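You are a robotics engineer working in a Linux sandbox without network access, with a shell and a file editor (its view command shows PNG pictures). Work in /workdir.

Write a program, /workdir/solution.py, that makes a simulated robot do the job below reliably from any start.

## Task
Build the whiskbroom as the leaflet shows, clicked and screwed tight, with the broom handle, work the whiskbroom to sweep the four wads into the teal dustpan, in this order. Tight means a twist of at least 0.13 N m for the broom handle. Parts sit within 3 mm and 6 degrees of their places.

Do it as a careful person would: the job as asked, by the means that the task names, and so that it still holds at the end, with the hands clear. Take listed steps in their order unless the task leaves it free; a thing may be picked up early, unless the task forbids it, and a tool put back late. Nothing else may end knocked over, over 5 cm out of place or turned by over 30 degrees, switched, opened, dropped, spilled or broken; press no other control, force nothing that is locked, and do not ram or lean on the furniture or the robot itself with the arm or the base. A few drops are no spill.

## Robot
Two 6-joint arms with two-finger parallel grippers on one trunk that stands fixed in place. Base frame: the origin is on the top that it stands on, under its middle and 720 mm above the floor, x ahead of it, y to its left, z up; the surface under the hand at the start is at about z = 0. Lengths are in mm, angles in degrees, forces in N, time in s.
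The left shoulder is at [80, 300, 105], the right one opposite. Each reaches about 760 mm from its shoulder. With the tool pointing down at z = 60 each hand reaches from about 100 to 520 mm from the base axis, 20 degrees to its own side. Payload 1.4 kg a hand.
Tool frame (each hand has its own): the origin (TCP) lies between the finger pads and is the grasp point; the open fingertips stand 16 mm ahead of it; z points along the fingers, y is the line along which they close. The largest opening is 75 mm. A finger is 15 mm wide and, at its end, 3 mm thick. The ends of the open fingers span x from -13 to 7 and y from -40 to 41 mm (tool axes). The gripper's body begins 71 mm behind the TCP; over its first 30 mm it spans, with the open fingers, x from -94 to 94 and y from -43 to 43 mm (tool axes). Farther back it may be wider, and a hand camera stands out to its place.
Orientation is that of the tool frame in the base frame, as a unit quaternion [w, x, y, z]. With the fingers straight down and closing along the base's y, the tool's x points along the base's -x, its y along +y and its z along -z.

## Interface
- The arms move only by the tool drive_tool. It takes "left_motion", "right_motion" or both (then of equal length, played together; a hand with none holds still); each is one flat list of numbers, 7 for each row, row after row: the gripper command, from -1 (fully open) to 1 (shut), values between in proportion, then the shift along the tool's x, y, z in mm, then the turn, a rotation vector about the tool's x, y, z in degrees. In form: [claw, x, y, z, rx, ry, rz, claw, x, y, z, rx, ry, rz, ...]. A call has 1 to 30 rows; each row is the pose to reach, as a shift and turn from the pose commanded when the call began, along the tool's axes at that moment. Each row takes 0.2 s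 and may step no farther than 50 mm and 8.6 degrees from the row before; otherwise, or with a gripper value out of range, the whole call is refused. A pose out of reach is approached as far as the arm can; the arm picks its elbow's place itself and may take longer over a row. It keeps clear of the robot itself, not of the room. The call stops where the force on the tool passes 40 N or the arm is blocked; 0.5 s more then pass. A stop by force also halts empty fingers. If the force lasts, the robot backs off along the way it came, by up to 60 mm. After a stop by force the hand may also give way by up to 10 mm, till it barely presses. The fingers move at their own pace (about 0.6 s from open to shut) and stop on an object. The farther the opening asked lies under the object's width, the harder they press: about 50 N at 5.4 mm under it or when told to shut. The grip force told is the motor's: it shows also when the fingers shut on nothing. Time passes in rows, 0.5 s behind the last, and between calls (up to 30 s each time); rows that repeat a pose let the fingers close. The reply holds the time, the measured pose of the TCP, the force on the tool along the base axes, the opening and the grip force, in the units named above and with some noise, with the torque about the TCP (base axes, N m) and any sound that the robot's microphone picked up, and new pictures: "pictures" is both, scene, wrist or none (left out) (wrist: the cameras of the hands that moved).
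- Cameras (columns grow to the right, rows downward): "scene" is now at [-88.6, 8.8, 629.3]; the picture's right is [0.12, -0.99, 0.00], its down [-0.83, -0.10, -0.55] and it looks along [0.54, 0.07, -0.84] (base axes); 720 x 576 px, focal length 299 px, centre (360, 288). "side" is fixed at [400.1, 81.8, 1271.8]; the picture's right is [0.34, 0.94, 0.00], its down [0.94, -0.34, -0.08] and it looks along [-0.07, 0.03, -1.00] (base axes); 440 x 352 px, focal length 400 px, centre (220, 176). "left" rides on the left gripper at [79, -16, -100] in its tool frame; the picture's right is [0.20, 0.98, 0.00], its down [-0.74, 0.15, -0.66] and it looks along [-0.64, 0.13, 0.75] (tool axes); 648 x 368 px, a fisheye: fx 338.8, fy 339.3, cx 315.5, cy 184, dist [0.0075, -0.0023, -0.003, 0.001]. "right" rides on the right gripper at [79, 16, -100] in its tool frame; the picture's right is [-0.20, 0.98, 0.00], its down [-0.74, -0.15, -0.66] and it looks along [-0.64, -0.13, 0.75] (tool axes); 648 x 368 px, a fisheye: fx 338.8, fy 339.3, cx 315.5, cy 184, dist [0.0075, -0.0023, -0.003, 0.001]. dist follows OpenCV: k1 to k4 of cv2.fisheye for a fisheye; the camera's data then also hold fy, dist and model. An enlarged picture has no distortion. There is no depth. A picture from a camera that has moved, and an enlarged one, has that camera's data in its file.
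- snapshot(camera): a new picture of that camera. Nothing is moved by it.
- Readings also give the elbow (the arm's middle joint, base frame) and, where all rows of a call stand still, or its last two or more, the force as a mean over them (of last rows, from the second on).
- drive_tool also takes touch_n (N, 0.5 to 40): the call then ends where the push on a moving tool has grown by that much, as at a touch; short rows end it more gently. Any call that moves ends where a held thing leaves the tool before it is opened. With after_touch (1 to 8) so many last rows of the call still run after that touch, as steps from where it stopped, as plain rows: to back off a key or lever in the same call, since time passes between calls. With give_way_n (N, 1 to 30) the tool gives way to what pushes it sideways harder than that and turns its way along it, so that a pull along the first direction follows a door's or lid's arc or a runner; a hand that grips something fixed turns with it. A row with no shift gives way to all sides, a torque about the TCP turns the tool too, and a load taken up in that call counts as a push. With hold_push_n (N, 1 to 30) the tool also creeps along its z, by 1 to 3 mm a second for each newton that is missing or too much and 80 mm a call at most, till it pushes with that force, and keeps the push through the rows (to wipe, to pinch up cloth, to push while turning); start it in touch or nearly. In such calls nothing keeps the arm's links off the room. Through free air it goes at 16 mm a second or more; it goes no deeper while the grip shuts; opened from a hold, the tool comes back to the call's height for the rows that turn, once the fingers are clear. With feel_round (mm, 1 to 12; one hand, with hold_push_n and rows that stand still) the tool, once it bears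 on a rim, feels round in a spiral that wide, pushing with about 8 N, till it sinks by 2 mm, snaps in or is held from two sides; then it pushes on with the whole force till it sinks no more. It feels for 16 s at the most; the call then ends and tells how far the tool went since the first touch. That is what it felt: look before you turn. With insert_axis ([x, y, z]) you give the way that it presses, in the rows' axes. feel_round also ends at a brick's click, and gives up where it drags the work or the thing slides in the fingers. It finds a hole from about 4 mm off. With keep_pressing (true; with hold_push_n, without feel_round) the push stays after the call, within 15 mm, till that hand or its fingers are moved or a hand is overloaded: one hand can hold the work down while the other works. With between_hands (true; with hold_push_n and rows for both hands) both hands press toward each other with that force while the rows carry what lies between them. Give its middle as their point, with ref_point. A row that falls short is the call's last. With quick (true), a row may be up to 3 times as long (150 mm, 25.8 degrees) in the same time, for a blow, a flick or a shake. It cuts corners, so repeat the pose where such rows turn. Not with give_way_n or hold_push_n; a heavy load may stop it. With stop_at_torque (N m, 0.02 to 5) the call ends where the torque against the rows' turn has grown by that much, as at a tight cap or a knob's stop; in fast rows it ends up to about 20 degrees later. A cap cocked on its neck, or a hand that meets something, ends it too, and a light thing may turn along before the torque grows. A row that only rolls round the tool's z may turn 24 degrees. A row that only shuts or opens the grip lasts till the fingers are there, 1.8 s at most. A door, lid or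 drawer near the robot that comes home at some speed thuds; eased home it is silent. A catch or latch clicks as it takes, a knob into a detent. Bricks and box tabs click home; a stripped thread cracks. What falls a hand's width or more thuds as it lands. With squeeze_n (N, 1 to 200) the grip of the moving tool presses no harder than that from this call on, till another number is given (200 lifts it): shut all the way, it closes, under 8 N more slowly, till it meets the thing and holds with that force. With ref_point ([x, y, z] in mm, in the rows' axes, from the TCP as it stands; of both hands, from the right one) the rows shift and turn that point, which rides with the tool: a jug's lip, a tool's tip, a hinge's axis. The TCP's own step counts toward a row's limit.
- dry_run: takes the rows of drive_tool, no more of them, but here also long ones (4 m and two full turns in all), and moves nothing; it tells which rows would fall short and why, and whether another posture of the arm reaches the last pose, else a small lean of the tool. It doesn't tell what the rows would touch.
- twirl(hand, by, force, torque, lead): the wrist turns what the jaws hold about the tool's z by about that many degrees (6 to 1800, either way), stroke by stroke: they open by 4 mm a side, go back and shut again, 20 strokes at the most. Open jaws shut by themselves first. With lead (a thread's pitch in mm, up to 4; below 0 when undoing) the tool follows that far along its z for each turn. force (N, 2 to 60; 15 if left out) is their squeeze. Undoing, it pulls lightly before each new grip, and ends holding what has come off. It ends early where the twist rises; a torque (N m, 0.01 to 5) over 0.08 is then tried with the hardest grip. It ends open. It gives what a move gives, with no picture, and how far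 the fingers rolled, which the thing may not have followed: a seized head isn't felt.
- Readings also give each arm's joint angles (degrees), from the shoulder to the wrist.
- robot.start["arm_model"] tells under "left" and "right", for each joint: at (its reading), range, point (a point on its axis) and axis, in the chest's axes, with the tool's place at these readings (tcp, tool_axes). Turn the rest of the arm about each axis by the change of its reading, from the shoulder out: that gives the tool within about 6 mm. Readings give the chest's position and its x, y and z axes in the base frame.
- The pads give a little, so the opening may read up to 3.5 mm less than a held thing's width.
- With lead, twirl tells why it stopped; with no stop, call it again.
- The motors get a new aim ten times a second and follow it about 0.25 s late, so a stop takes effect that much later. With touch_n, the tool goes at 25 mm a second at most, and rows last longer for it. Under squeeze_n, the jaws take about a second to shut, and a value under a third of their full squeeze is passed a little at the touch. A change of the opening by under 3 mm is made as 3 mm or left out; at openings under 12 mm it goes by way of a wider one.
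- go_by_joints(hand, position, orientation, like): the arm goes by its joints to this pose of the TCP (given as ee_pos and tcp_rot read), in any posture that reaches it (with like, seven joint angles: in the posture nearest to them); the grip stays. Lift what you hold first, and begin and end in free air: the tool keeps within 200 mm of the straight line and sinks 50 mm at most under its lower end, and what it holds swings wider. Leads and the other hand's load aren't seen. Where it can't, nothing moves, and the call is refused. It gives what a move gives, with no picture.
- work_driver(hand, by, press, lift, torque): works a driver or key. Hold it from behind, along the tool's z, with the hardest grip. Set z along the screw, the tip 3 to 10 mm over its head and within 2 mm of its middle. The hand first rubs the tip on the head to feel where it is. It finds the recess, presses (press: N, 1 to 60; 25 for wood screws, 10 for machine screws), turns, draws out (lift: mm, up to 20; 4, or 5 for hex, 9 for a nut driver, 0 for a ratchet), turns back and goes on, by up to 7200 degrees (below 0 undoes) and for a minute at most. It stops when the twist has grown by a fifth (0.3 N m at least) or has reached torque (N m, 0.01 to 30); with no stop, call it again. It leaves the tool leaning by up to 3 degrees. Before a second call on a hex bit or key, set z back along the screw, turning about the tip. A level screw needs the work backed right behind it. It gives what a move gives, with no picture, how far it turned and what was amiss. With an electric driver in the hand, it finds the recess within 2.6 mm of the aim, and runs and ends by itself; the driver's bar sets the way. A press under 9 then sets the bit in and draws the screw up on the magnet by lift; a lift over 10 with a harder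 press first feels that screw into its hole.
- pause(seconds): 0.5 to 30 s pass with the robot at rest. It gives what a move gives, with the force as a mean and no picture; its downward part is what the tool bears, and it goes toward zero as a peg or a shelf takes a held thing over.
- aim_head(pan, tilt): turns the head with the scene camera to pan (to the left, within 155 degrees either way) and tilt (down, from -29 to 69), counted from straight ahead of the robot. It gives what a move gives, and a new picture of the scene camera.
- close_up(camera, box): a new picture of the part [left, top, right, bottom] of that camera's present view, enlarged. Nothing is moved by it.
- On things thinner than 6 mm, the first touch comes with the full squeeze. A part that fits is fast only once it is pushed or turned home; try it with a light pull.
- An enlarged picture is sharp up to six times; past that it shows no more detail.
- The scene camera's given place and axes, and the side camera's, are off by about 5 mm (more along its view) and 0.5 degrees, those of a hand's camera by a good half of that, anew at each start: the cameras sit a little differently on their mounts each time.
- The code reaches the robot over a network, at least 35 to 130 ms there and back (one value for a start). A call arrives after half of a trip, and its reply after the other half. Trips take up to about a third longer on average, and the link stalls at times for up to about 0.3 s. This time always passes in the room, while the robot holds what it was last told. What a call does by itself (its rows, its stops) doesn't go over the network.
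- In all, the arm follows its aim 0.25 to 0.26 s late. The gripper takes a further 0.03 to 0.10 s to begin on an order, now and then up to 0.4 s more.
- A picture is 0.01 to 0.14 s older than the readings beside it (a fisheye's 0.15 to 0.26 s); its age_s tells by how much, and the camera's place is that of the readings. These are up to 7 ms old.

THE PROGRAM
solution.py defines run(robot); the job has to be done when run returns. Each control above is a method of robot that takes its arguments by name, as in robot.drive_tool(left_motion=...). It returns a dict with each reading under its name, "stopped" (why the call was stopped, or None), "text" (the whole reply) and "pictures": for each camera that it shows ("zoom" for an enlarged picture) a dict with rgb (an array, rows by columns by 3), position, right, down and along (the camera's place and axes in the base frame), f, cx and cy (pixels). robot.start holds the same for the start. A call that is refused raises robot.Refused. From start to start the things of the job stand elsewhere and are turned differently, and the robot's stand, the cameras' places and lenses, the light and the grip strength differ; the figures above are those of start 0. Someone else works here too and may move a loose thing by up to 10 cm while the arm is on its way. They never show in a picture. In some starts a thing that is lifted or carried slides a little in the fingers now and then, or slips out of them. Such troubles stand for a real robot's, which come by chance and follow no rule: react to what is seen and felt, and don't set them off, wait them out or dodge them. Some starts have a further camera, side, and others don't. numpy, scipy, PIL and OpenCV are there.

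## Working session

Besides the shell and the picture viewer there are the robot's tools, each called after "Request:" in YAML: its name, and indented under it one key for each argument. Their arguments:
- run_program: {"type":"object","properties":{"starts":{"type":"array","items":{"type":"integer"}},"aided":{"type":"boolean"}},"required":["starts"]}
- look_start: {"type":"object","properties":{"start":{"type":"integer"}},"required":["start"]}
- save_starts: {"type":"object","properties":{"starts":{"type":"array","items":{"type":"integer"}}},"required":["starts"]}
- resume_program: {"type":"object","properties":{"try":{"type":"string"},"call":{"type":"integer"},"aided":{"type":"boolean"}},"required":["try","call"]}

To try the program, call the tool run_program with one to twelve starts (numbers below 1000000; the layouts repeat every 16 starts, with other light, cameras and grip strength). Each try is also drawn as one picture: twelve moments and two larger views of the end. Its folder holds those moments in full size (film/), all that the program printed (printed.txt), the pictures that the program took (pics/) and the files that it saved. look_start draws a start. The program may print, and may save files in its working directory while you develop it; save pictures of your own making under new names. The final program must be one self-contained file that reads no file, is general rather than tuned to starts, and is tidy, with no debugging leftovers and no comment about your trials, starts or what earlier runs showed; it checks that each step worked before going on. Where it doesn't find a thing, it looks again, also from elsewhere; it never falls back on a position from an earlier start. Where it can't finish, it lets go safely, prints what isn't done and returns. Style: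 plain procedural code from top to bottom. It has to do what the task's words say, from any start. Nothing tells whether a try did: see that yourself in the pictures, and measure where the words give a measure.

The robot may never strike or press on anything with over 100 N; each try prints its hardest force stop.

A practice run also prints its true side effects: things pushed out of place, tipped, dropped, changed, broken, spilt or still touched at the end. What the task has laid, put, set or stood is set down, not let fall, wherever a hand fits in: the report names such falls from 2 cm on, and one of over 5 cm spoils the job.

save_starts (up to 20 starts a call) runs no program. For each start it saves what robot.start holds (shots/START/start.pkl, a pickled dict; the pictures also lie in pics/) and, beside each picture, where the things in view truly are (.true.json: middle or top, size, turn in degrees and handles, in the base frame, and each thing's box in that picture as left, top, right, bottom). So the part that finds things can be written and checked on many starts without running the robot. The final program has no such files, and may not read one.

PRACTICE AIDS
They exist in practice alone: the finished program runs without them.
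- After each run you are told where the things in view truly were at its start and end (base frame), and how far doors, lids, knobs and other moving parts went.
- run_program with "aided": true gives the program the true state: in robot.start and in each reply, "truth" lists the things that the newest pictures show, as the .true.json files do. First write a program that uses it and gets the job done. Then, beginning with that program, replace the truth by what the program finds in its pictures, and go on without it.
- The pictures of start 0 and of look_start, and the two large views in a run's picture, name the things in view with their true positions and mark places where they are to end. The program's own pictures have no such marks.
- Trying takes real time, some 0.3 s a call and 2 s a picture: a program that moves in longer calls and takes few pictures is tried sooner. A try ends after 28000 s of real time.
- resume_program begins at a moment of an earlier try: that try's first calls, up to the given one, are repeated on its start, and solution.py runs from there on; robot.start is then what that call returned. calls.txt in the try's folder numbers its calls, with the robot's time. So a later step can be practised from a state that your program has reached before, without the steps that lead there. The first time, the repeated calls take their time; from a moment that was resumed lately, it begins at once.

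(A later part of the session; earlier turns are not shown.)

Request:
look_start:
  start: 3

```text
t: 0.0
left_ee_pos: [399.8, 296.3, 130.5]
left_tcp_rot: [0.004, -0.004, 1.0, -0.004]
left_force: [-1.2, -0.2, -0.4]
left_moment: [-0.01, -0.02, 0.0]
left_width: 75.0
left_grasp_force: 0.0
left_joint angles: [0.3, 24.8, 0.0, 72.9, 81.8, 89.6, 0.7]
left_elbow: [191.1, 298.9, 345.0]
right_ee_pos: [399.4, -296.9, 130.7]
right_tcp_rot: [0.004, 0.004, 1.0, 0.004]
right_force: [-0.3, 1.1, 0.1]
right_moment: [0.02, -0.01, -0.05]
right_width: 75.0
right_grasp_force: 0.1
right_joint angles: [0.2, 24.8, 0.0, 72.8, 81.9, 89.5, 0.6]
right_elbow: [191.0, -299.8, 344.9]
chest position: [-0.1, 0.1, 105.0]
chest axes: [[1.0, 0.0, 0.0], [0.0, 1.0, 0.0], [0.0, 0.0, 1.0]]
pictures: runs/004_start3/pics/000_scene.png, runs/004_start3/pics/000_right.png, runs/004_start3/pics/000_left.png, runs/004_start3/pics/000_side.png
```

```bash
cd /workdir; cat > dev/ov2.py <<'E'
import pickle,json,numpy as np,cv2,glob
for s in sorted(range(36),key=lambda s:(s%16,s)):
    d=pickle.load(open(f'shots/{s}/start.pkl','rb'))
    p=d['pictures']
    print('==',s,d.get('head pan, tilt'),d['left_ee_pos'], p['scene']['position'],p['scene']['f'],p['side']['position'] if 'side' in p else None, p['side']['f'] if 'side' in p else None, p['left']['f'],p['left']['rgb'].shape)
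    seen={}
    for f in glob.glob(f'shots/{s}/pics/*.true.json'):
        for t in json.load(open(f))['things']:
            seen[t['name']]=t
    print('      ',*[(k[-8:],[int(x) for x in seen[k]['centre']],int(seen[k]['yaw']),seen[k]['tilt']) for k in ('broom shoulder','hanging cap','teal dustpan') if k in seen])
ims=[pickle.load(open(f'shots/{s}/start.pkl','rb'))['pictures']['side']['rgb'][...,::-1] for s in range(16)]
cv2.imwrite('v/side.png',np.vstack([np.hstack(ims[4*i:4*i+4]) for i in range(4)]))
E
python3 dev/ov2.py
```

```text
== 0 [7.0, 56.9] [399.7, 296.6, 130.3] [-88.6   8.8 629.3] 298.6 [ 400.1   81.8 1271.8] 400.3 338.8 (368, 648, 3)
       ('shoulder', [374, -171, 47], -92, 0) ('ging cap', [268, -225, 22], 65, 0) (' dustpan', [491, 615, 32], -93, 0)
== 16 [10.7, 51.3] [399.7, 296.6, 130.2] [-83.3  14.5 636.6] 330.6 [ 367.4  -34.1 1609.6] 483.6 338.8 (368, 648, 3)
       ('shoulder', [374, -171, 47], -92, 0) ('ging cap', [268, -225, 22], 65, 0) (' dustpan', [491, 615, 32], -93, 0)
== 32 None [399.5, 296.4, 130.2] [-339.1 1024.1 1183.9] 791.3 [ 309.6  -84.2 1238.1] 324.4 338.8 (368, 648, 3)
       ('shoulder', [374, -171, 47], -92, 0) ('ging cap', [268, -225, 22], 65, 0) (' dustpan', [491, 615, 32], -93, 0)
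== 1 None [399.7, 296.8, 129.9] [ 341.4  751.9 1038.6] 599.4 [-438.1  905.8 1041.1] 483.6 338.8 (368, 648, 3)
       ('shoulder', [381, -177, 47], -89, 0) ('ging cap', [253, -307, 13], -16, 0) (' dustpan', [514, 498, 32], -180, 0)
== 17 None [399.7, 296.8, 130.1] [ 335.3  763.7 1029.3] 604.9 [-447.3  900.2 1037.3] 483.6 338.8 (368, 648, 3)
       ('shoulder', [381, -177, 47], -89, 0) ('ging cap', [253, -307, 13], -16, 0) (' dustpan', [514, 498, 32], -180, 0)
== 33 [4.7, 54.1] [399.9, 296.7, 130.1] [-85.1   6.2 633. ] 355.9 [ 345.9    9.1 1238.7] 444.3 338.8 (368, 648, 3)
       ('shoulder', [381, -177, 47], -89, 0) ('ging cap', [253, -307, 13], -16, 0) (' dustpan', [514, 498, 32], -180, 0)
== 2 [16.0, 52.3] [399.5, 296.7, 119.1] [-86.   21.2 635.3] 286.5 [ 227.2  -26.6 1211.4] 359.6 338.8 (368, 648, 3)
       ('shoulder', [350, -173, 47], -90, 0) ('ging cap', [335, -289, 13], -55, 0) (' dustpan', [466, 480, 32], 176, 0)
== 18 None [399.1, 296.9, 119.3] [-306.6  719.1 1279.9] 791.3 [  -3.   -90.7 1150.3] 402.7 338.8 (368, 648, 3)
       ('shoulder', [350, -173, 47], -90, 0) ('ging cap', [335, -289, 13], -55, 0) (' dustpan', [466, 480, 32], 176, 0)
== 34 [12.3, 61.3] [399.1, 296.6, 119.0] [-94.7  14.2 623.9] 369.4 [ 105.   -81.8 1182.1] 360.7 338.8 (368, 648, 3)
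       ('shoulder', [350, -173, 47], -90, 0) ('ging cap', [335, -289, 13], -55, 0) (' dustpan', [466, 480, 32], 176, 0)
== 3 None [399.8, 296.3, 130.5] [-380.7 1489.6 1212.5] 791.3 [   5.9  104.8 1203.4] 434.8 338.8 (368, 648, 3)
       ('shoulder', [435, -205, 23], 94, 94) ('ging cap', [276, -287, 9], -160, 124) (' dustpan', [557, 549, 32], 97, 0)
== 19 None [399.7, 296.4, 130.6] [-197.9  835.2 1326.4] 791.3 [ 293.4   -5.3 1252.6] 328.0 338.8 (368, 648, 3)
       ('shoulder', [435, -205, 23], 94, 94) ('ging cap', [276, -287, 9], -160, 124) (' dustpan', [557, 549, 32], 97, 0)
== 35 None [399.9, 296.7, 130.6] [-96.1 765.3 964.8] 609.0 [ 352.5  -49.  1246.3] 346.5 338.8 (368, 648, 3)
       ('shoulder', [435, -205, 23], 94, 94) ('ging cap', [276, -287, 9], -160, 124) (' dustpan', [557, 549, 32], 97, 0)
== 4 None [397.5, 296.4, 131.5] [ -70.5  914.2 1199.5] 791.3 [  62.2   98.1 1152.6] 436.6 338.8 (368, 648, 3)
       ('shoulder', [460, -184, 47], -83, 0) ('ging cap', [394, -270, 22], -22, 0) (' dustpan', [580, 451, 32], -176, 0)
== 20 None [397.4, 296.3, 131.7] [-166.7 1321.1 1354.6] 791.3 [  53.    -4.9 1139.6] 440.6 338.8 (368, 648, 3)
       ('shoulder', [460, -184, 47], -83, 0) ('ging cap', [394, -270, 22], -22, 0) (' dustpan', [580, 451, 32], -176, 0)
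== 5 None [399.6, 297.0, 134.9] [ 103.9 1056.7 1199.1] 791.3 [-543.2 1277.8 1220.4] 483.6 338.8 (368, 648, 3)
       ('shoulder', [392, -272, 22], -101, 92) ('ging cap', [231, -193, 22], -112, 0) (' dustpan', [518, 480, 32], 173, 0)
== 21 None [399.4, 297.0, 135.1] [219.5 998.2 733.6] 702.1 [-568.1 1102.9  462.5] 483.6 338.8 (368, 648, 3)
       ('shoulder', [392, -272, 22], -101, 92) ('ging cap', [231, -193, 22], -112, 0) (' dustpan', [518, 480, 32], 173, 0)
== 6 [-7.0, 59.2] [399.6, 296.5, 110.7] [-91.1  -8.4 626.5] 270.6 [ 340.7 -152.  1256.1] 460.1 338.8 (368, 648, 3)
       ('shoulder', [235, -283, 15], -169, 91) ('ging cap', [406, -138, 22], -139, 0) (' dustpan', [531, 523, 32], -165, 0)
== 22 None [399.6, 296.4, 110.8] [ 399.5  -28.7 1283.4] 659.4 [-213.8  901.  1309.2] 459.3 338.8 (368, 648, 3)
       ('shoulder', [235, -283, 15], -169, 91) ('ging cap', [406, -138, 22], -139, 0) (' dustpan', [531, 523, 32], -165, 0)
== 7 None [399.7, 296.7, 130.7] [-356.2 1470.1 1166.4] 791.3 [-1.0000e+00  8.5200e+01  1.1818e+03] 425.2 338.8 (368, 648, 3)
       ('shoulder', [400, -173, 47], -90, 0) ('ging cap', [304, -274, 17], -15, 27) (' dustpan', [518, 494, 32], 165, 0)
== 23 None [399.9, 296.4, 130.7] [-606.2 1195.7 1279.1] 791.3 [ 315.6  -49.4 1232.2] 357.9 338.8 (368, 648, 3)
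       ('shoulder', [400, -173, 47], -90, 0) ('ging cap', [304, -274, 17], -15, 27) (' dustpan', [518, 494, 32], 165, 0)
== 8 None [419.9, 290.9, 124.9] [-219.5 1092.9 1027.7] 791.3 [ 245.1 -214.4 1544.8] 462.5 338.8 (368, 648, 3)
       ('shoulder', [478, -187, 23], -93, 94) ('ging cap', [342, -198, 22], 12, 0) (' dustpan', [571, 513, 32], 163, 0)
== 24 [10.8, 51.5] [419.9, 290.9, 125.0] [-83.7  14.5 636.3] 313.5 [ 441.    22.5 1602.1] 483.6 338.8 (368, 648, 3)
       ('shoulder', [478, -187, 23], -93, 94) ('ging cap', [342, -199, 22], 12, 0) (' dustpan', [571, 513, 32], 163, 0)
== 9 None [399.9, 296.5, 131.9] [ 377.7 1069.9 1204.6] 791.3 [-305.5  801.  1204.7] 483.6 338.8 (368, 648, 3)
       ('shoulder', [400, -173, 47], -90, 0) ('ging cap', [474, -138, 12], -96, 90) (' dustpan', [518, 479, 32], 178, 0)
== 25 None [399.6, 296.3, 131.7] [-294.4  803.9 1210.1] 791.3 [ 396.6   -8.7 1239.1] 342.8 338.8 (368, 648, 3)
       ('shoulder', [400, -173, 47], -90, 0) ('ging cap', [474, -138, 12], -96, 90) (' dustpan', [518, 479, 32], 178, 0)
== 10 None [399.5, 296.2, 132.7] [-258.1  702.5 1374.4] 791.3 [ 364.3   17.8 1283.9] 417.7 338.8 (368, 648, 3)
       ('shoulder', [251, -133, 23], -96, 94) ('ging cap', [338, -350, 13], -75, 0) (' dustpan', [518, 510, 32], 166, 0)
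== 26 None [399.6, 296.5, 132.5] [-400.8  883.1 1169.1] 791.3 [ 322.6  -95.8 1265.2] 421.7 338.8 (368, 648, 3)
       ('shoulder', [251, -133, 23], -96, 94) ('ging cap', [338, -350, 13], -75, 0) (' dustpan', [518, 510, 32], 166, 0)
== 11 None [399.5, 296.8, 131.0] [-118.  1084.8 1590.6] 791.3 [  28.6   -4.3 1191.6] 405.1 338.8 (368, 648, 3)
       ('shoulder', [437, -206, 23], -121, 94) ('ging cap', [332, -313, 18], 48, 33) (' dustpan', [577, 426, 32], -177, 0)
== 27 [-3.0, 49.8] [399.6, 296.6, 131.0] [-80.7  -4.1 638.7] 370.8 [ 155.6  133.1 1230.7] 416.4 338.8 (368, 648, 3)
       ('shoulder', [437, -206, 23], -121, 94) ('ging cap', [332, -313, 18], 48, 33) (' dustpan', [577, 426, 32], -177, 0)
== 12 None [400.0, 296.7, 132.0] [-137.7  750.4  957. ] 600.7 [ 176.4 -275.4 1574.5] 449.6 338.8 (368, 648, 3)
       ('shoulder', [335, -175, 47], -94, 0) ('ging cap', [372, -344, 13], -140, 0) (' dustpan', [532, 526, 32], -176, 0)
== 28 None [399.8, 296.7, 132.0] [-341.6  909.  1200. ] 791.3 [ 328.1 -276.  1212.6] 401.2 338.8 (368, 648, 3)
       ('shoulder', [335, -175, 47], -94, 0) ('ging cap', [372, -344, 13], -140, 0) (' dustpan', [532, 526, 32], -176, 0)
== 13 [-1.8, 52.5] [399.5, 296.4, 113.6] [-83.2  -2.3 635.1] 371.7 [ -51.7  119.3 1190.7] 428.9 338.8 (368, 648, 3)
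       ('shoulder', [441, -255, 23], -84, 94) ('ging cap', [284, -343, 13], 120, 0) (' dustpan', [527, 507, 32], -85, 0)
== 29 [-1.6, 49.7] [399.9, 296.6, 113.6] [-80.5  -2.2 638.8] 331.7 [ 216.5  209.6 1265.1] 396.4 338.8 (368, 648, 3)
       ('shoulder', [441, -255, 23], -84, 94) ('ging cap', [284, -343, 13], 120, 0) (' dustpan', [527, 507, 32], -85, 0)
== 14 None [399.6, 296.1, 115.5] [-252.4  960.1 1042. ] 791.3 [ 396.6 -250.1 1555.2] 483.6 338.8 (368, 648, 3)
       ('shoulder', [442, -200, 47], -86, 0) ('ging cap', [288, -353, 13], -38, 0) (' dustpan', [565, 443, 32], -178, 0)
== 30 None [399.5, 296.2, 115.6] [  51.5 1101.8 1064.5] 791.3 [-199.9 1266.9  537.9] 483.6 338.8 (368, 648, 3)
       ('shoulder', [442, -200, 47], -86, 0) ('ging cap', [288, -353, 13], -38, 0) (' dustpan', [565, 443, 32], -178, 0)
== 15 None [400.0, 296.4, 130.1] [ 420.   747.  1039.4] 637.2 [-360.2  975.  1024. ] 483.6 338.8 (368, 648, 3)
       ('shoulder', [391, -268, 22], 101, 92) ('ging cap', [253, -328, 13], -123, 0) (' dustpan', [524, 476, 32], 173, 0)
== 31 None [399.8, 296.3, 130.2] [-249.8  768.7 1274.6] 791.3 [ 334.3  -45.5 1245.3] 417.4 338.8 (368, 648, 3)
       ('shoulder', [391, -268, 22], 101, 92) ('ging cap', [253, -328, 13], -123, 0) (' dustpan', [524, 476, 32], 173, 0)
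```

View /workdir/runs/004_start3/pics/000_scene.png

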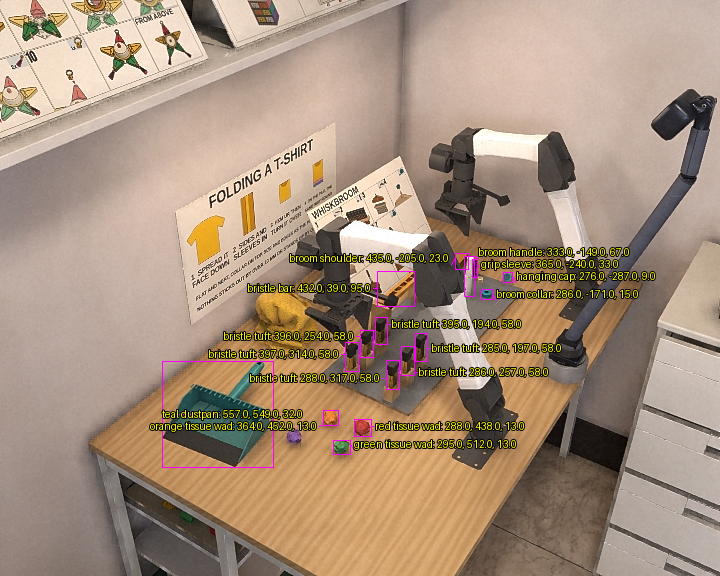

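```bash
cd /workdir
cat > dev/kin.py <<'E'
import numpy as np,pickle
from scipy.spatial.transform import Rotation as Rot
d=pickle.load(open('/workdir/shots/0/start.pkl','rb'))
IDX=[0,1,3,4,5,6]
def rot(a,t):
    return Rot.from_rotvec(np.array(a)/np.linalg.norm(a)*np.radians(t)).as_matrix()
class Arm:
    def __init__(s,side,d=d):
        m=d['arm_model'][side]
        s.at=np.array(m['at'])[IDX]; s.rng=np.array(m['range'])[IDX]
        s.pt=np.array(m['point'])[IDX]+d['chest position']; s.ax=np.array(m['axis'])[IDX]
        s.ax/=np.linalg.norm(s.ax,axis=1)[:,None]
        s.tcp=np.array(m['tcp'])+d['chest position']; s.R=Rot.from_matrix(np.array(m['tool_axes']).T).as_matrix()
    def fk(s,q,full=False):
        R=np.eye(3);t=np.zeros(3);P=[];A=[]
        for i in range(6):
            P.append(R@s.pt[i]+t);A.append(R@s.ax[i])
            r=rot(s.ax[i],q[i]-s.at[i]); t=t+R@(s.pt[i]-r@s.pt[i]); R=R@r
        p=R@s.tcp+t
        return (p,R@s.R,np.array(P),np.array(A)) if full else (p,R@s.R)
    def ik(s,p,R,q=None,clip=False):
        q=s.at.copy() if q is None else np.array(q,float)
        for it in range(60):
            pp,RR,P,A=s.fk(q,True)
            e=np.r_[p-pp,200*Rot.from_matrix(R@RR.T).as_rotvec()]
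            if np.linalg.norm(e)<.01:break
            J=np.vstack([np.cross(A,pp-P).T,200*A.T])
            dq=np.degrees(np.linalg.solve(J.T@J+25*np.eye(6),J.T@e))
            q+=dq*min(1,20/np.abs(dq).max())
        return q,np.linalg.norm(e)
    def margin(s,q): return np.minimum(q-s.rng[:,0],s.rng[:,1]-q)
DOWN=np.array([[-1,0,0],[0,1,0],[0,0,-1.]])
if __name__=='__main__':
    np.set_printoptions(precision=1,suppress=True,linewidth=150)
    a=Arm('left')
    print(a.fk(np.array([0,0,0,0,90,0.]),True))
    print('min outward tilt by radius / height')
    print('     ',np.arange(150,701,50))
    for z in (10,50,100,150,175,200,225,250,275,300,350,400):
        row=[]
        for r in range(150,701,50):
            ok=[]
            for t in range(-30,91,3):
                q,e=a.ik(np.array([60+r,300,z]),rot([0,-1,0],t)@DOWN)
                if e<1 and a.margin(q).min()>0: ok.append(t)
            row.append(f'{min(ok)}..{max(ok)}' if ok else '-')
        print(z,row)
E
time python3 dev/kin.py
```

```text
(array([ 64.2, 300.1, 854.1]), array([[ 1.,  0.,  0.],
       [-0.,  1.,  0.],
       [-0., -0.,  1.]]), array([[ 60. , 300.1,  63.9],
       [ 80. , 300.1, 104.8],
       [ 80. , 300.1, 368.9],
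       [ 20.1, 300. , 613.9],
       [-19.3, 300.2, 687.9],
       [ 20.2, 300.1, 723.2]]), array([[ 0.,  0., -1.],
       [ 0.,  1.,  0.],
       [ 0.,  1., -0.],
       [ 0.,  1.,  0.],
       [-1.,  0.,  0.],
       [-0., -0., -1.]]))
min outward tilt by radius / height
      [150 200 250 300 350 400 450 500 550 600 650 700]
10 ['-30..48', '-30..51', '-30..57', '-30..66', '-21..78', '-12..81', '-3..84', '9..87', '21..90', '30..90', '42..90', '57..90']
50 ['-30..51', '-30..66', '-30..66', '-24..72', '-15..84', '-6..84', '0..87', '12..90', '24..90', '33..90', '45..90', '57..90']
100 ['-27..60', '-24..69', '-18..78', '-12..81', '-6..90', '0..90', '6..90', '18..90', '27..90', '39..90', '48..90', '60..90']
150 ['-6..66', '-9..78', '-6..90', '-3..90', '3..90', '9..90', '15..90', '24..90', '33..90', '45..90', '54..90', '66..90']
175 ['3..69', '0..81', '0..90', '3..90', '6..90', '12..90', '18..90', '27..90', '36..90', '48..90', '57..90', '69..90']
200 ['12..75', '9..84', '6..90', '9..90', '12..90', '15..90', '21..90', '30..90', '39..90', '51..90', '60..90', '72..90']
225 ['21..81', '15..90', '12..90', '15..90', '18..90', '21..90', '27..90', '36..90', '45..90', '54..90', '63..90', '75..90']
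250 ['27..84', '21..90', '18..90', '18..90', '21..90', '24..90', '30..90', '39..90', '48..90', '57..90', '66..90', '78..90']
275 ['33..90', '27..90', '24..90', '24..90', '27..90', '30..90', '36..90', '42..90', '51..90', '60..90', '69..90', '81..90']
300 ['39..90', '33..90', '30..90', '30..90', '33..90', '36..90', '39..90', '48..90', '57..90', '63..90', '75..90', '87..90']
350 ['51..90', '45..90', '42..90', '42..90', '42..90', '45..90', '51..90', '57..90', '63..90', '72..90', '81..90', '-']
400 ['60..90', '54..90', '51..90', '51..90', '51..90', '57..90', '60..90', '66..90', '75..90', '81..90', '90..90', '-']
real	0m31.311s
user	0m31.088s
sys	0m0.108s
```

```bash
cd /workdir; cat > dev/base.py <<'E'
import numpy as np, cv2, pickle
from scipy.spatial.transform import Rotation as Rot
np.set_printoptions(precision=1,suppress=True,linewidth=170)
SIGN={'left':1,'right':-1}
LIM=np.array([[-148,173],[-88,118],[2,175],[-88,88],[2,178],[-118,118.]])
DOWN=np.array([[-1,0,0],[0,1,0],[0,0,-1.]])
CAM_P={'left':np.array([79,-16,-100.]),'right':np.array([79,16,-100.])}
def rv(v): return Rot.from_rotvec(np.radians(v)).as_matrix()
def Rx(a): return rv([a,0,0])
def Ry(a): return rv([0,a,0])
def Rz(a): return rv([0,0,a])
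def logR(R): return np.degrees(Rot.from_matrix(R).as_rotvec())
def quat(q): return Rot.from_quat([q[1],q[2],q[3],q[0]]).as_matrix()
def unit(v): v=np.array(v,float); return v/np.linalg.norm(v)
def fk(h,q,full=False):
    s=SIGN[h]
    R=Rz(-s*q[0]); p=np.array([60,300.*s,104.9]); P=[p]; A=[R@[0,0,-s]]
    p=p+R@[20,0,0]; P.append(p); A.append(R[:,1]); R=R@Ry(q[1])
    p=p+R@[0,0,264]; P.append(p); A.append(R[:,1]); R=R@Ry(q[2])
    p=p+R@[-60,0,245]; P.append(p); A.append(R[:,1]); R=R@Ry(q[3])
    p=p+R@[0,0,74]; P.append(p); A.append(-s*R[:,0]); R=R@Rx(-s*(q[4]-90))
    P.append(p); A.append(-s*R[:,2]); R=R@Rz(-s*q[5])
    p=p+R@[44,0,166.2]
    return (p,R,np.array(P),np.array(A)) if full else (p,R)
def ik(h,p,R):
    s=SIGN[h]
    w=p-R@[44,0,166.2]-[60,300*s,104.9]
    az=np.degrees(np.arctan2(w[1],w[0]))
    M=Rz(-az)@R
    b=-np.degrees(np.arcsin(np.clip(M[1,2],-1,1))); pitch=np.degrees(np.arctan2(M[0,2],M[2,2]))%360
    c=np.degrees(np.arctan2(M[1,0],M[1,1]))
    u=np.hypot(w[0],w[1])-20-74*np.sin(np.radians(pitch)); v=w[2]-74*np.cos(np.radians(pitch))
    L=np.hypot(60,245); D=np.hypot(u,v); k=(D*D-264**2-L*L)/(2*264*L)
    if abs(k)>1: return None
    e=np.arccos(k); q1=np.degrees(np.arctan2(u,v)-np.arctan2(L*np.sin(e),264+L*k)); q2=np.degrees(e+np.arctan2(60,245))
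    return np.array([-s*az,q1,q2,pitch-q1-q2,90-s*b,-s*c])
def margin(h,p,R):
    q=ik(h,p,R)
    return -99 if q is None else np.minimum(q-LIM[:,0],LIM[:,1]-q).min()
def toolR(az,tilt,roll=0):
    """tool leaning by tilt toward azimuth az; roll 0: camera underneath"""
    return Rz(az)@Ry(-tilt)@DOWN@Rz(roll)
E
cat > dev/t1.py <<'E'
from base import *
import kin
for h in SIGN:
    a=kin.Arm(h)
    for i in range(4):
        q=np.array([0,25,73,60,90,0.])+np.random.uniform(-40,40,6)
        p,R=fk(h,q);p2,R2=a.fk(q)
        print(p-p2,logR(R@R2.T),ik(h,p,R)-q)
E
cd dev; python3 t1.py; cd ..
cat > solution.py <<'E'
def run(robot):
    r=robot.close_up(camera='scene',box=[260,0,440,144])
    r=robot.close_up(camera='scene',box=[240,230,440,390])
    r=robot.close_up(camera='side',box=[100,60,280,204])
    r=robot.close_up(camera='left',box=[180,0,340,110])
    print(r['text']); print({k:v for k,v in r['pictures']['zoom'].items() if k!='rgb'}, r['pictures']['zoom']['rgb'].shape)
    print({k:v for k,v in robot.start['pictures']['left'].items() if k!='rgb'})
    r=robot.close_up(camera='left',box=[0,0,648,368])
    print(r['text']); print({k:v for k,v in r['pictures']['zoom'].items() if k!='rgb'}, r['pictures']['zoom']['rgb'].shape)
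    try: print(robot.aim_head(pan=0,tilt=50)['text'])
    except robot.Refused as e: print('ref',e)
    print(dir(robot))
E
```

```text
[-0.2 -0.1  0.1] [ 0. -0.  0.] [-0.  0. -0.  0.  0.  0.]
[-0.  -0.1  0.2] [-0. -0. -0.] [ 0.  0. -0.  0.  0.  0.]
[-0.  -0.1  0.2] [-0. -0. -0.] [-0. -0.  0. -0.  0. -0.]
[ 0.  -0.1  0.2] [-0. -0. -0.] [ 0. -0.  0. -0.  0.  0.]
[-0.  -0.1  0.1] [0. 0. 0.] [-0.  0. -0.  0.  0. -0.]
[-0.  -0.1  0. ] [-0.  0.  0.] [ 0. -0.  0. -0.  0.  0.]
[ 0.  -0.1  0.1] [ 0.  0. -0.] [ 0.  0. -0.  0.  0.  0.]
[-0.  -0.1  0. ] [0. 0. 0.] [-0.  0.  0. -0. -0. -0.]
```

Request:
run_program:
  starts: [1]

```text
start 1: the program ran to its end; ended at 1 s after 6 calls; force stops 0; side effects: none; picture: runs/005_start1/film.png
truly, at the start (base frame, mm): bristle bar middle [392.0, 36.0, 95.0], turned -89.0 degrees; broom collar middle [246.0, -154.0, 15.0], turned -104.0 degrees; grip sleeve middle [458.0, -228.0, 24.0], turned -178.0 degrees; bristle tuft middle [348.0, 311.0, 58.0], turned -89.0 degrees; bristle tuft middle [349.0, 251.0, 58.0], turned -89.0 degrees; bristle tuft middle [350.0, 191.0, 58.0], turned -89.0 degrees; bristle tuft middle [238.0, 309.0, 58.0], turned -89.0 degrees; bristle tuft middle [239.0, 249.0, 58.0], turned -89.0 degrees; bristle tuft middle [240.0, 189.0, 58.0], turned -89.0 degrees; broom shoulder middle [381.0, -177.0, 47.0], turned -89.0 degrees; broom handle middle [300.0, -155.0, 67.0], turned -89.0 degrees; hanging cap middle [253.0, -307.0, 13.0], turned -16.0 degrees; teal dustpan middle [514.0, 498.0, 32.0], turned -180.0 degrees; orange tissue wad middle [340.0, 446.0, 13.0], turned 157.0 degrees; red tissue wad middle [263.0, 437.0, 13.0], turned 15.0 degrees; small yellow t-shirt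 middle [606.0, 229.0, 32.0], its own corners (two of the hem, then the upper outer ends) [[527.0, 225.0, 1.0], [599.0, 233.0, 1.0], [655.0, 131.0, 1.0], [551.0, 306.0, 1.0]], the middle of its top edge [690.0, 206.0, 5.0], 21% lying open
truly, at the end (base frame, mm): bristle bar middle [392.0, 36.0, 95.0], turned -89.0 degrees; broom collar middle [246.0, -154.0, 15.0], turned -104.0 degrees; grip sleeve middle [458.0, -228.0, 24.0], turned -178.0 degrees; bristle tuft middle [348.0, 311.0, 58.0], turned -89.0 degrees; bristle tuft middle [349.0, 251.0, 58.0], turned -89.0 degrees; bristle tuft middle [350.0, 191.0, 58.0], turned -89.0 degrees; bristle tuft middle [238.0, 309.0, 58.0], turned -89.0 degrees; bristle tuft middle [239.0, 249.0, 58.0], turned -89.0 degrees; bristle tuft middle [240.0, 189.0, 58.0], turned -89.0 degrees; broom shoulder middle [381.0, -177.0, 47.0], turned -89.0 degrees; broom handle middle [300.0, -155.0, 67.0], turned -89.0 degrees; hanging cap middle [253.0, -307.0, 13.0], turned -16.0 degrees; teal dustpan middle [514.0, 498.0, 32.0], turned -180.0 degrees; orange tissue wad middle [340.0, 446.0, 13.0], turned 157.0 degrees; red tissue wad middle [263.0, 437.0, 13.0], turned 15.0 degrees; small yellow t-shirt middle [606.0, 229.0, 32.0], its own corners (two of the hem, then the upper outer ends) [[527.0, 225.0, 1.0], [599.0, 233.0, 1.0], [655.0, 131.0, 1.0], [551.0, 306.0, 1.0]], the middle of its top edge [690.0, 206.0, 5.0], 21% lying open
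3.46 times; it has an f, cx and cy of its own
{'position': array([320.9, 281. , 231.4]), 'right': array([-0.2107,  0.9775, -0.0131]), 'down': array([0.7307, 0.1664, 0.6622]), 'along': array([ 0.6494,  0.13  , -0.7493]), 'f': 1172.5, 'cx': 553.5, 'cy': 829.3, 'age_s': 0.236} (648, 648, 3)
{'position': array([320.9, 281. , 231.4]), 'right': array([-0.2107,  0.9775, -0.0127]), 'down': array([0.7309, 0.1662, 0.6621]), 'along': array([ 0.6492,  0.1302, -0.7494]), 'f': 338.8, 'cx': 315.5, 'cy': 184.0, 'fy': 339.3, 'dist': array([ 0.0075, -0.0023, -0.003 ,  0.001 ]), 'model': 'fisheye', 'age_s': 0.245}
0.56 times; it has an f, cx and cy of its own
{'position': array([320.9, 281. , 231.4]), 'right': array([-0.2107,  0.9775, -0.0131]), 'down': array([0.7307, 0.1664, 0.6622]), 'along': array([ 0.6494,  0.13  , -0.7493]), 'f': 190.7, 'cx': 304.3, 'cy': 323.8, 'age_s': 0.219} (648, 648, 3)
ref no such method
['Refused', '__class__', '__delattr__', '__dict__', '__dir__', '__doc__', '__eq__', '__firstlineno__', '__format__', '__ge__', '__getattr__', '__getattribute__', '__getstate__', '__gt__', '__hash__', '__init__', '__init_subclass__', '__le__', '__lt__', '__module__', '__ne__', '__new__', '__reduce__', '__reduce_ex__', '__repr__', '__setattr__', '__sizeof__', '__static_attributes__', '__str__', '__subclasshook__', '__weakref__', '_answer', '_n', 'start']
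```

View /workdir/runs/005_start1/pics/001_zoom.png

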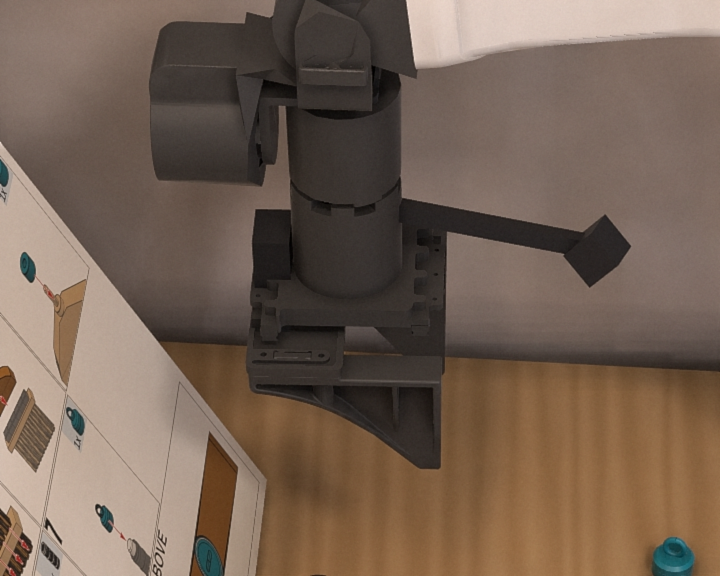

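View /workdir/runs/005_start1/pics/005_zoom.png

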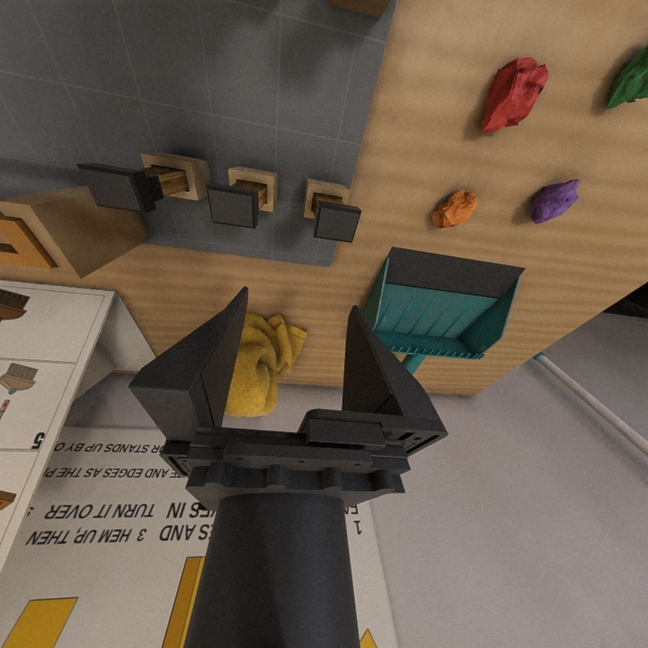

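View /workdir/runs/005_start1/pics/004_zoom.png

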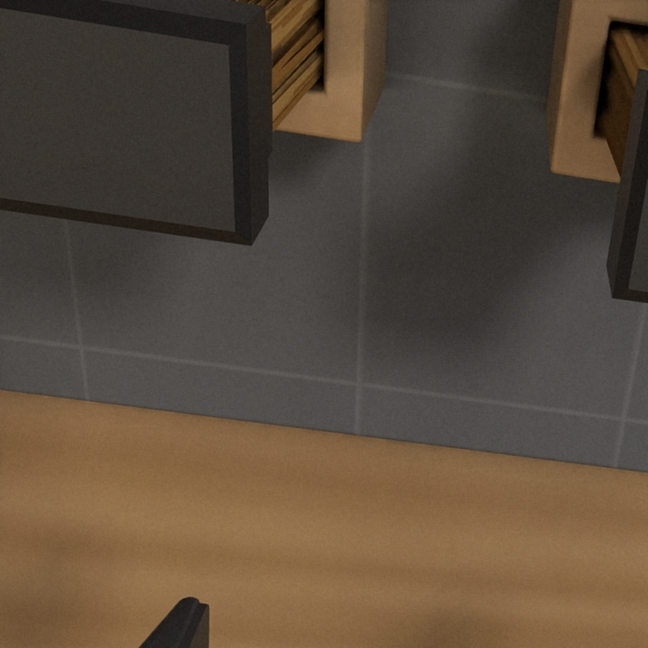

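```bash
cd /workdir; cat > dev/mv.py <<'E'
ST={'cmd':{},'grip':{'left':-1,'right':-1},'r':None}
LOG=[]
def note(r,tag=''):
    ST['r']=r
    LOG.append({'tag':tag,**{k:v for k,v in r.items() if k not in('pictures','arm_model')},'cmd':dict(ST['cmd'])})
    return r
def read(h):
    r=ST['r']; return np.array(r[h+'_ee_pos']),quat(r[h+'_tcp_rot'])
def joints(h): return np.array(ST['r'][h+'_joint angles'])[[0,1,3,4,5,6]]
def play(robot,h,poses,grip=None,**kw):
    if grip is not None: ST['grip'][h]=grip
    for i in range(0,len(poses),30):
        p0,R0=ST['cmd'][h]
        rows=[]
        for p,R in poses[i:i+30]:
            rows+=[float(ST['grip'][h]),*map(float,R0.T@(p-p0)),*map(float,logR(R0.T@R))]
        r=robot.drive_tool(**{h+'_motion':rows},pictures='none',**kw)
        ST['cmd'][h]=poses[i:i+30][-1]
        note(r,'drive')
        if r['stopped']:
            print('STOP',r['stopped']); ST['cmd'][h]=read(h); break
    return r
def jpath(h,a,b,mm=35,deg=7):
    qa,qb=ik(h,*a),ik(h,*b); n=1
    while True:
        P=[fk(h,qa+(qb-qa)*k/n) for k in range(n+1)]
        if all(np.linalg.norm(x[0]-y[0])<mm and np.linalg.norm(logR(x[1].T@y[1]))<deg for x,y in zip(P,P[1:])): return P[1:]
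        n+=1
def lpath(a,b,mm=30,deg=7):
    w=logR(b[1]@a[1].T); n=int(max(np.linalg.norm(b[0]-a[0])/mm,np.linalg.norm(w)/deg))+1
    return [(a[0]+(b[0]-a[0])*k/n,rv(w*k/n)@a[1]) for k in range(1,n+1)]
def zoom(robot,h,box):
    r=robot.close_up(camera=h,box=[int(x) for x in box]); return r['pictures']['zoom']
E
cat > dev/exp1.py <<'E'
BODY=np.array([[0,0,16],[0,45,16],[0,-45,16],[-94,70,-71],[-94,-70,-71],[95,0,-100],[79,0,-80],[-130,0,-170]])
def safe(h,p,R):
    B=p+BODY@R.T
    return B[:,2].min()>140 and (B[:,0]-0.25*B[:,2]).max()<470 and B[:,0].min()>110 and (B[:,1]*SIGN[h]).min()>-90 and B[:,1].min()>-430
def run(robot):
    note(robot.start,'start'); rng=np.random.default_rng(1); pics=[]
    for h in SIGN: ST['cmd'][h]=read(h)
    park={h:fk(h,[-10,0,75,60,90,0]) for h in SIGN}
    for h in SIGN:
        p,R=read(h)
        play(robot,h,lpath((p,R),(p+[0,0,60],Ry(-15)@R)))
        p,R=park[h]; q=Rot.from_matrix(R).as_quat()[[3,0,1,2]]
        r=robot.go_by_joints(hand=h,position=p.tolist(),orientation=q.tolist()); ST['cmd'][h]=park[h]; note(r,'gbj'); print(r['text'],p)
    for h in SIGN:
        n=0
        while n<30:
            p=rng.uniform([220,-120,150],[480,350,330])*[1,SIGN[h],1]
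            R=toolR(rng.uniform(-130,130),rng.uniform(0,55))
            R=R@Rz(rng.uniform(-180,180))
            if margin(h,p,R)<4 or not safe(h,p,R): continue
            c=p+R@CAM_P[h]; a=R@unit([-.45,.1*SIGN[h],.89])
            if a[2]>-.6: continue
            g=c+a*(9-c[2])/a[2]
            if not(200<g[0]<400 and -150<g[1]<200): continue
            path=jpath(h,ST['cmd'][h],(p,R))
            if not all(safe(h,*x) for x in path[3:]): continue
            play(robot,h,path+[path[-1]]*2)
            pm,Rm=read(h); print(h,n,joints(h),'dq',joints(h)-ik(h,p,R),'dp',pm-p,ST['r'][h+'_force'],ST['r']['t'])
            z=zoom(robot,h,[60,0,570,200]); pics.append((h,len(LOG)-1,z)); n+=1
        play(robot,h,jpath(h,ST['cmd'][h],park[h]))
    pickle.dump((LOG,pics),open('data.pkl','wb'))
E
cat dev/base.py dev/mv.py dev/exp1.py > solution.py; cd dev; python3 -c "
from base import *
print(fk('left',[-10,0,75,60,90,0]))"
```

```text
(array([434.1, 366. , 289.3]), array([[-0.7, -0.2,  0.7],
       [-0.1,  1. ,  0.1],
       [-0.7,  0. , -0.7]]))
```

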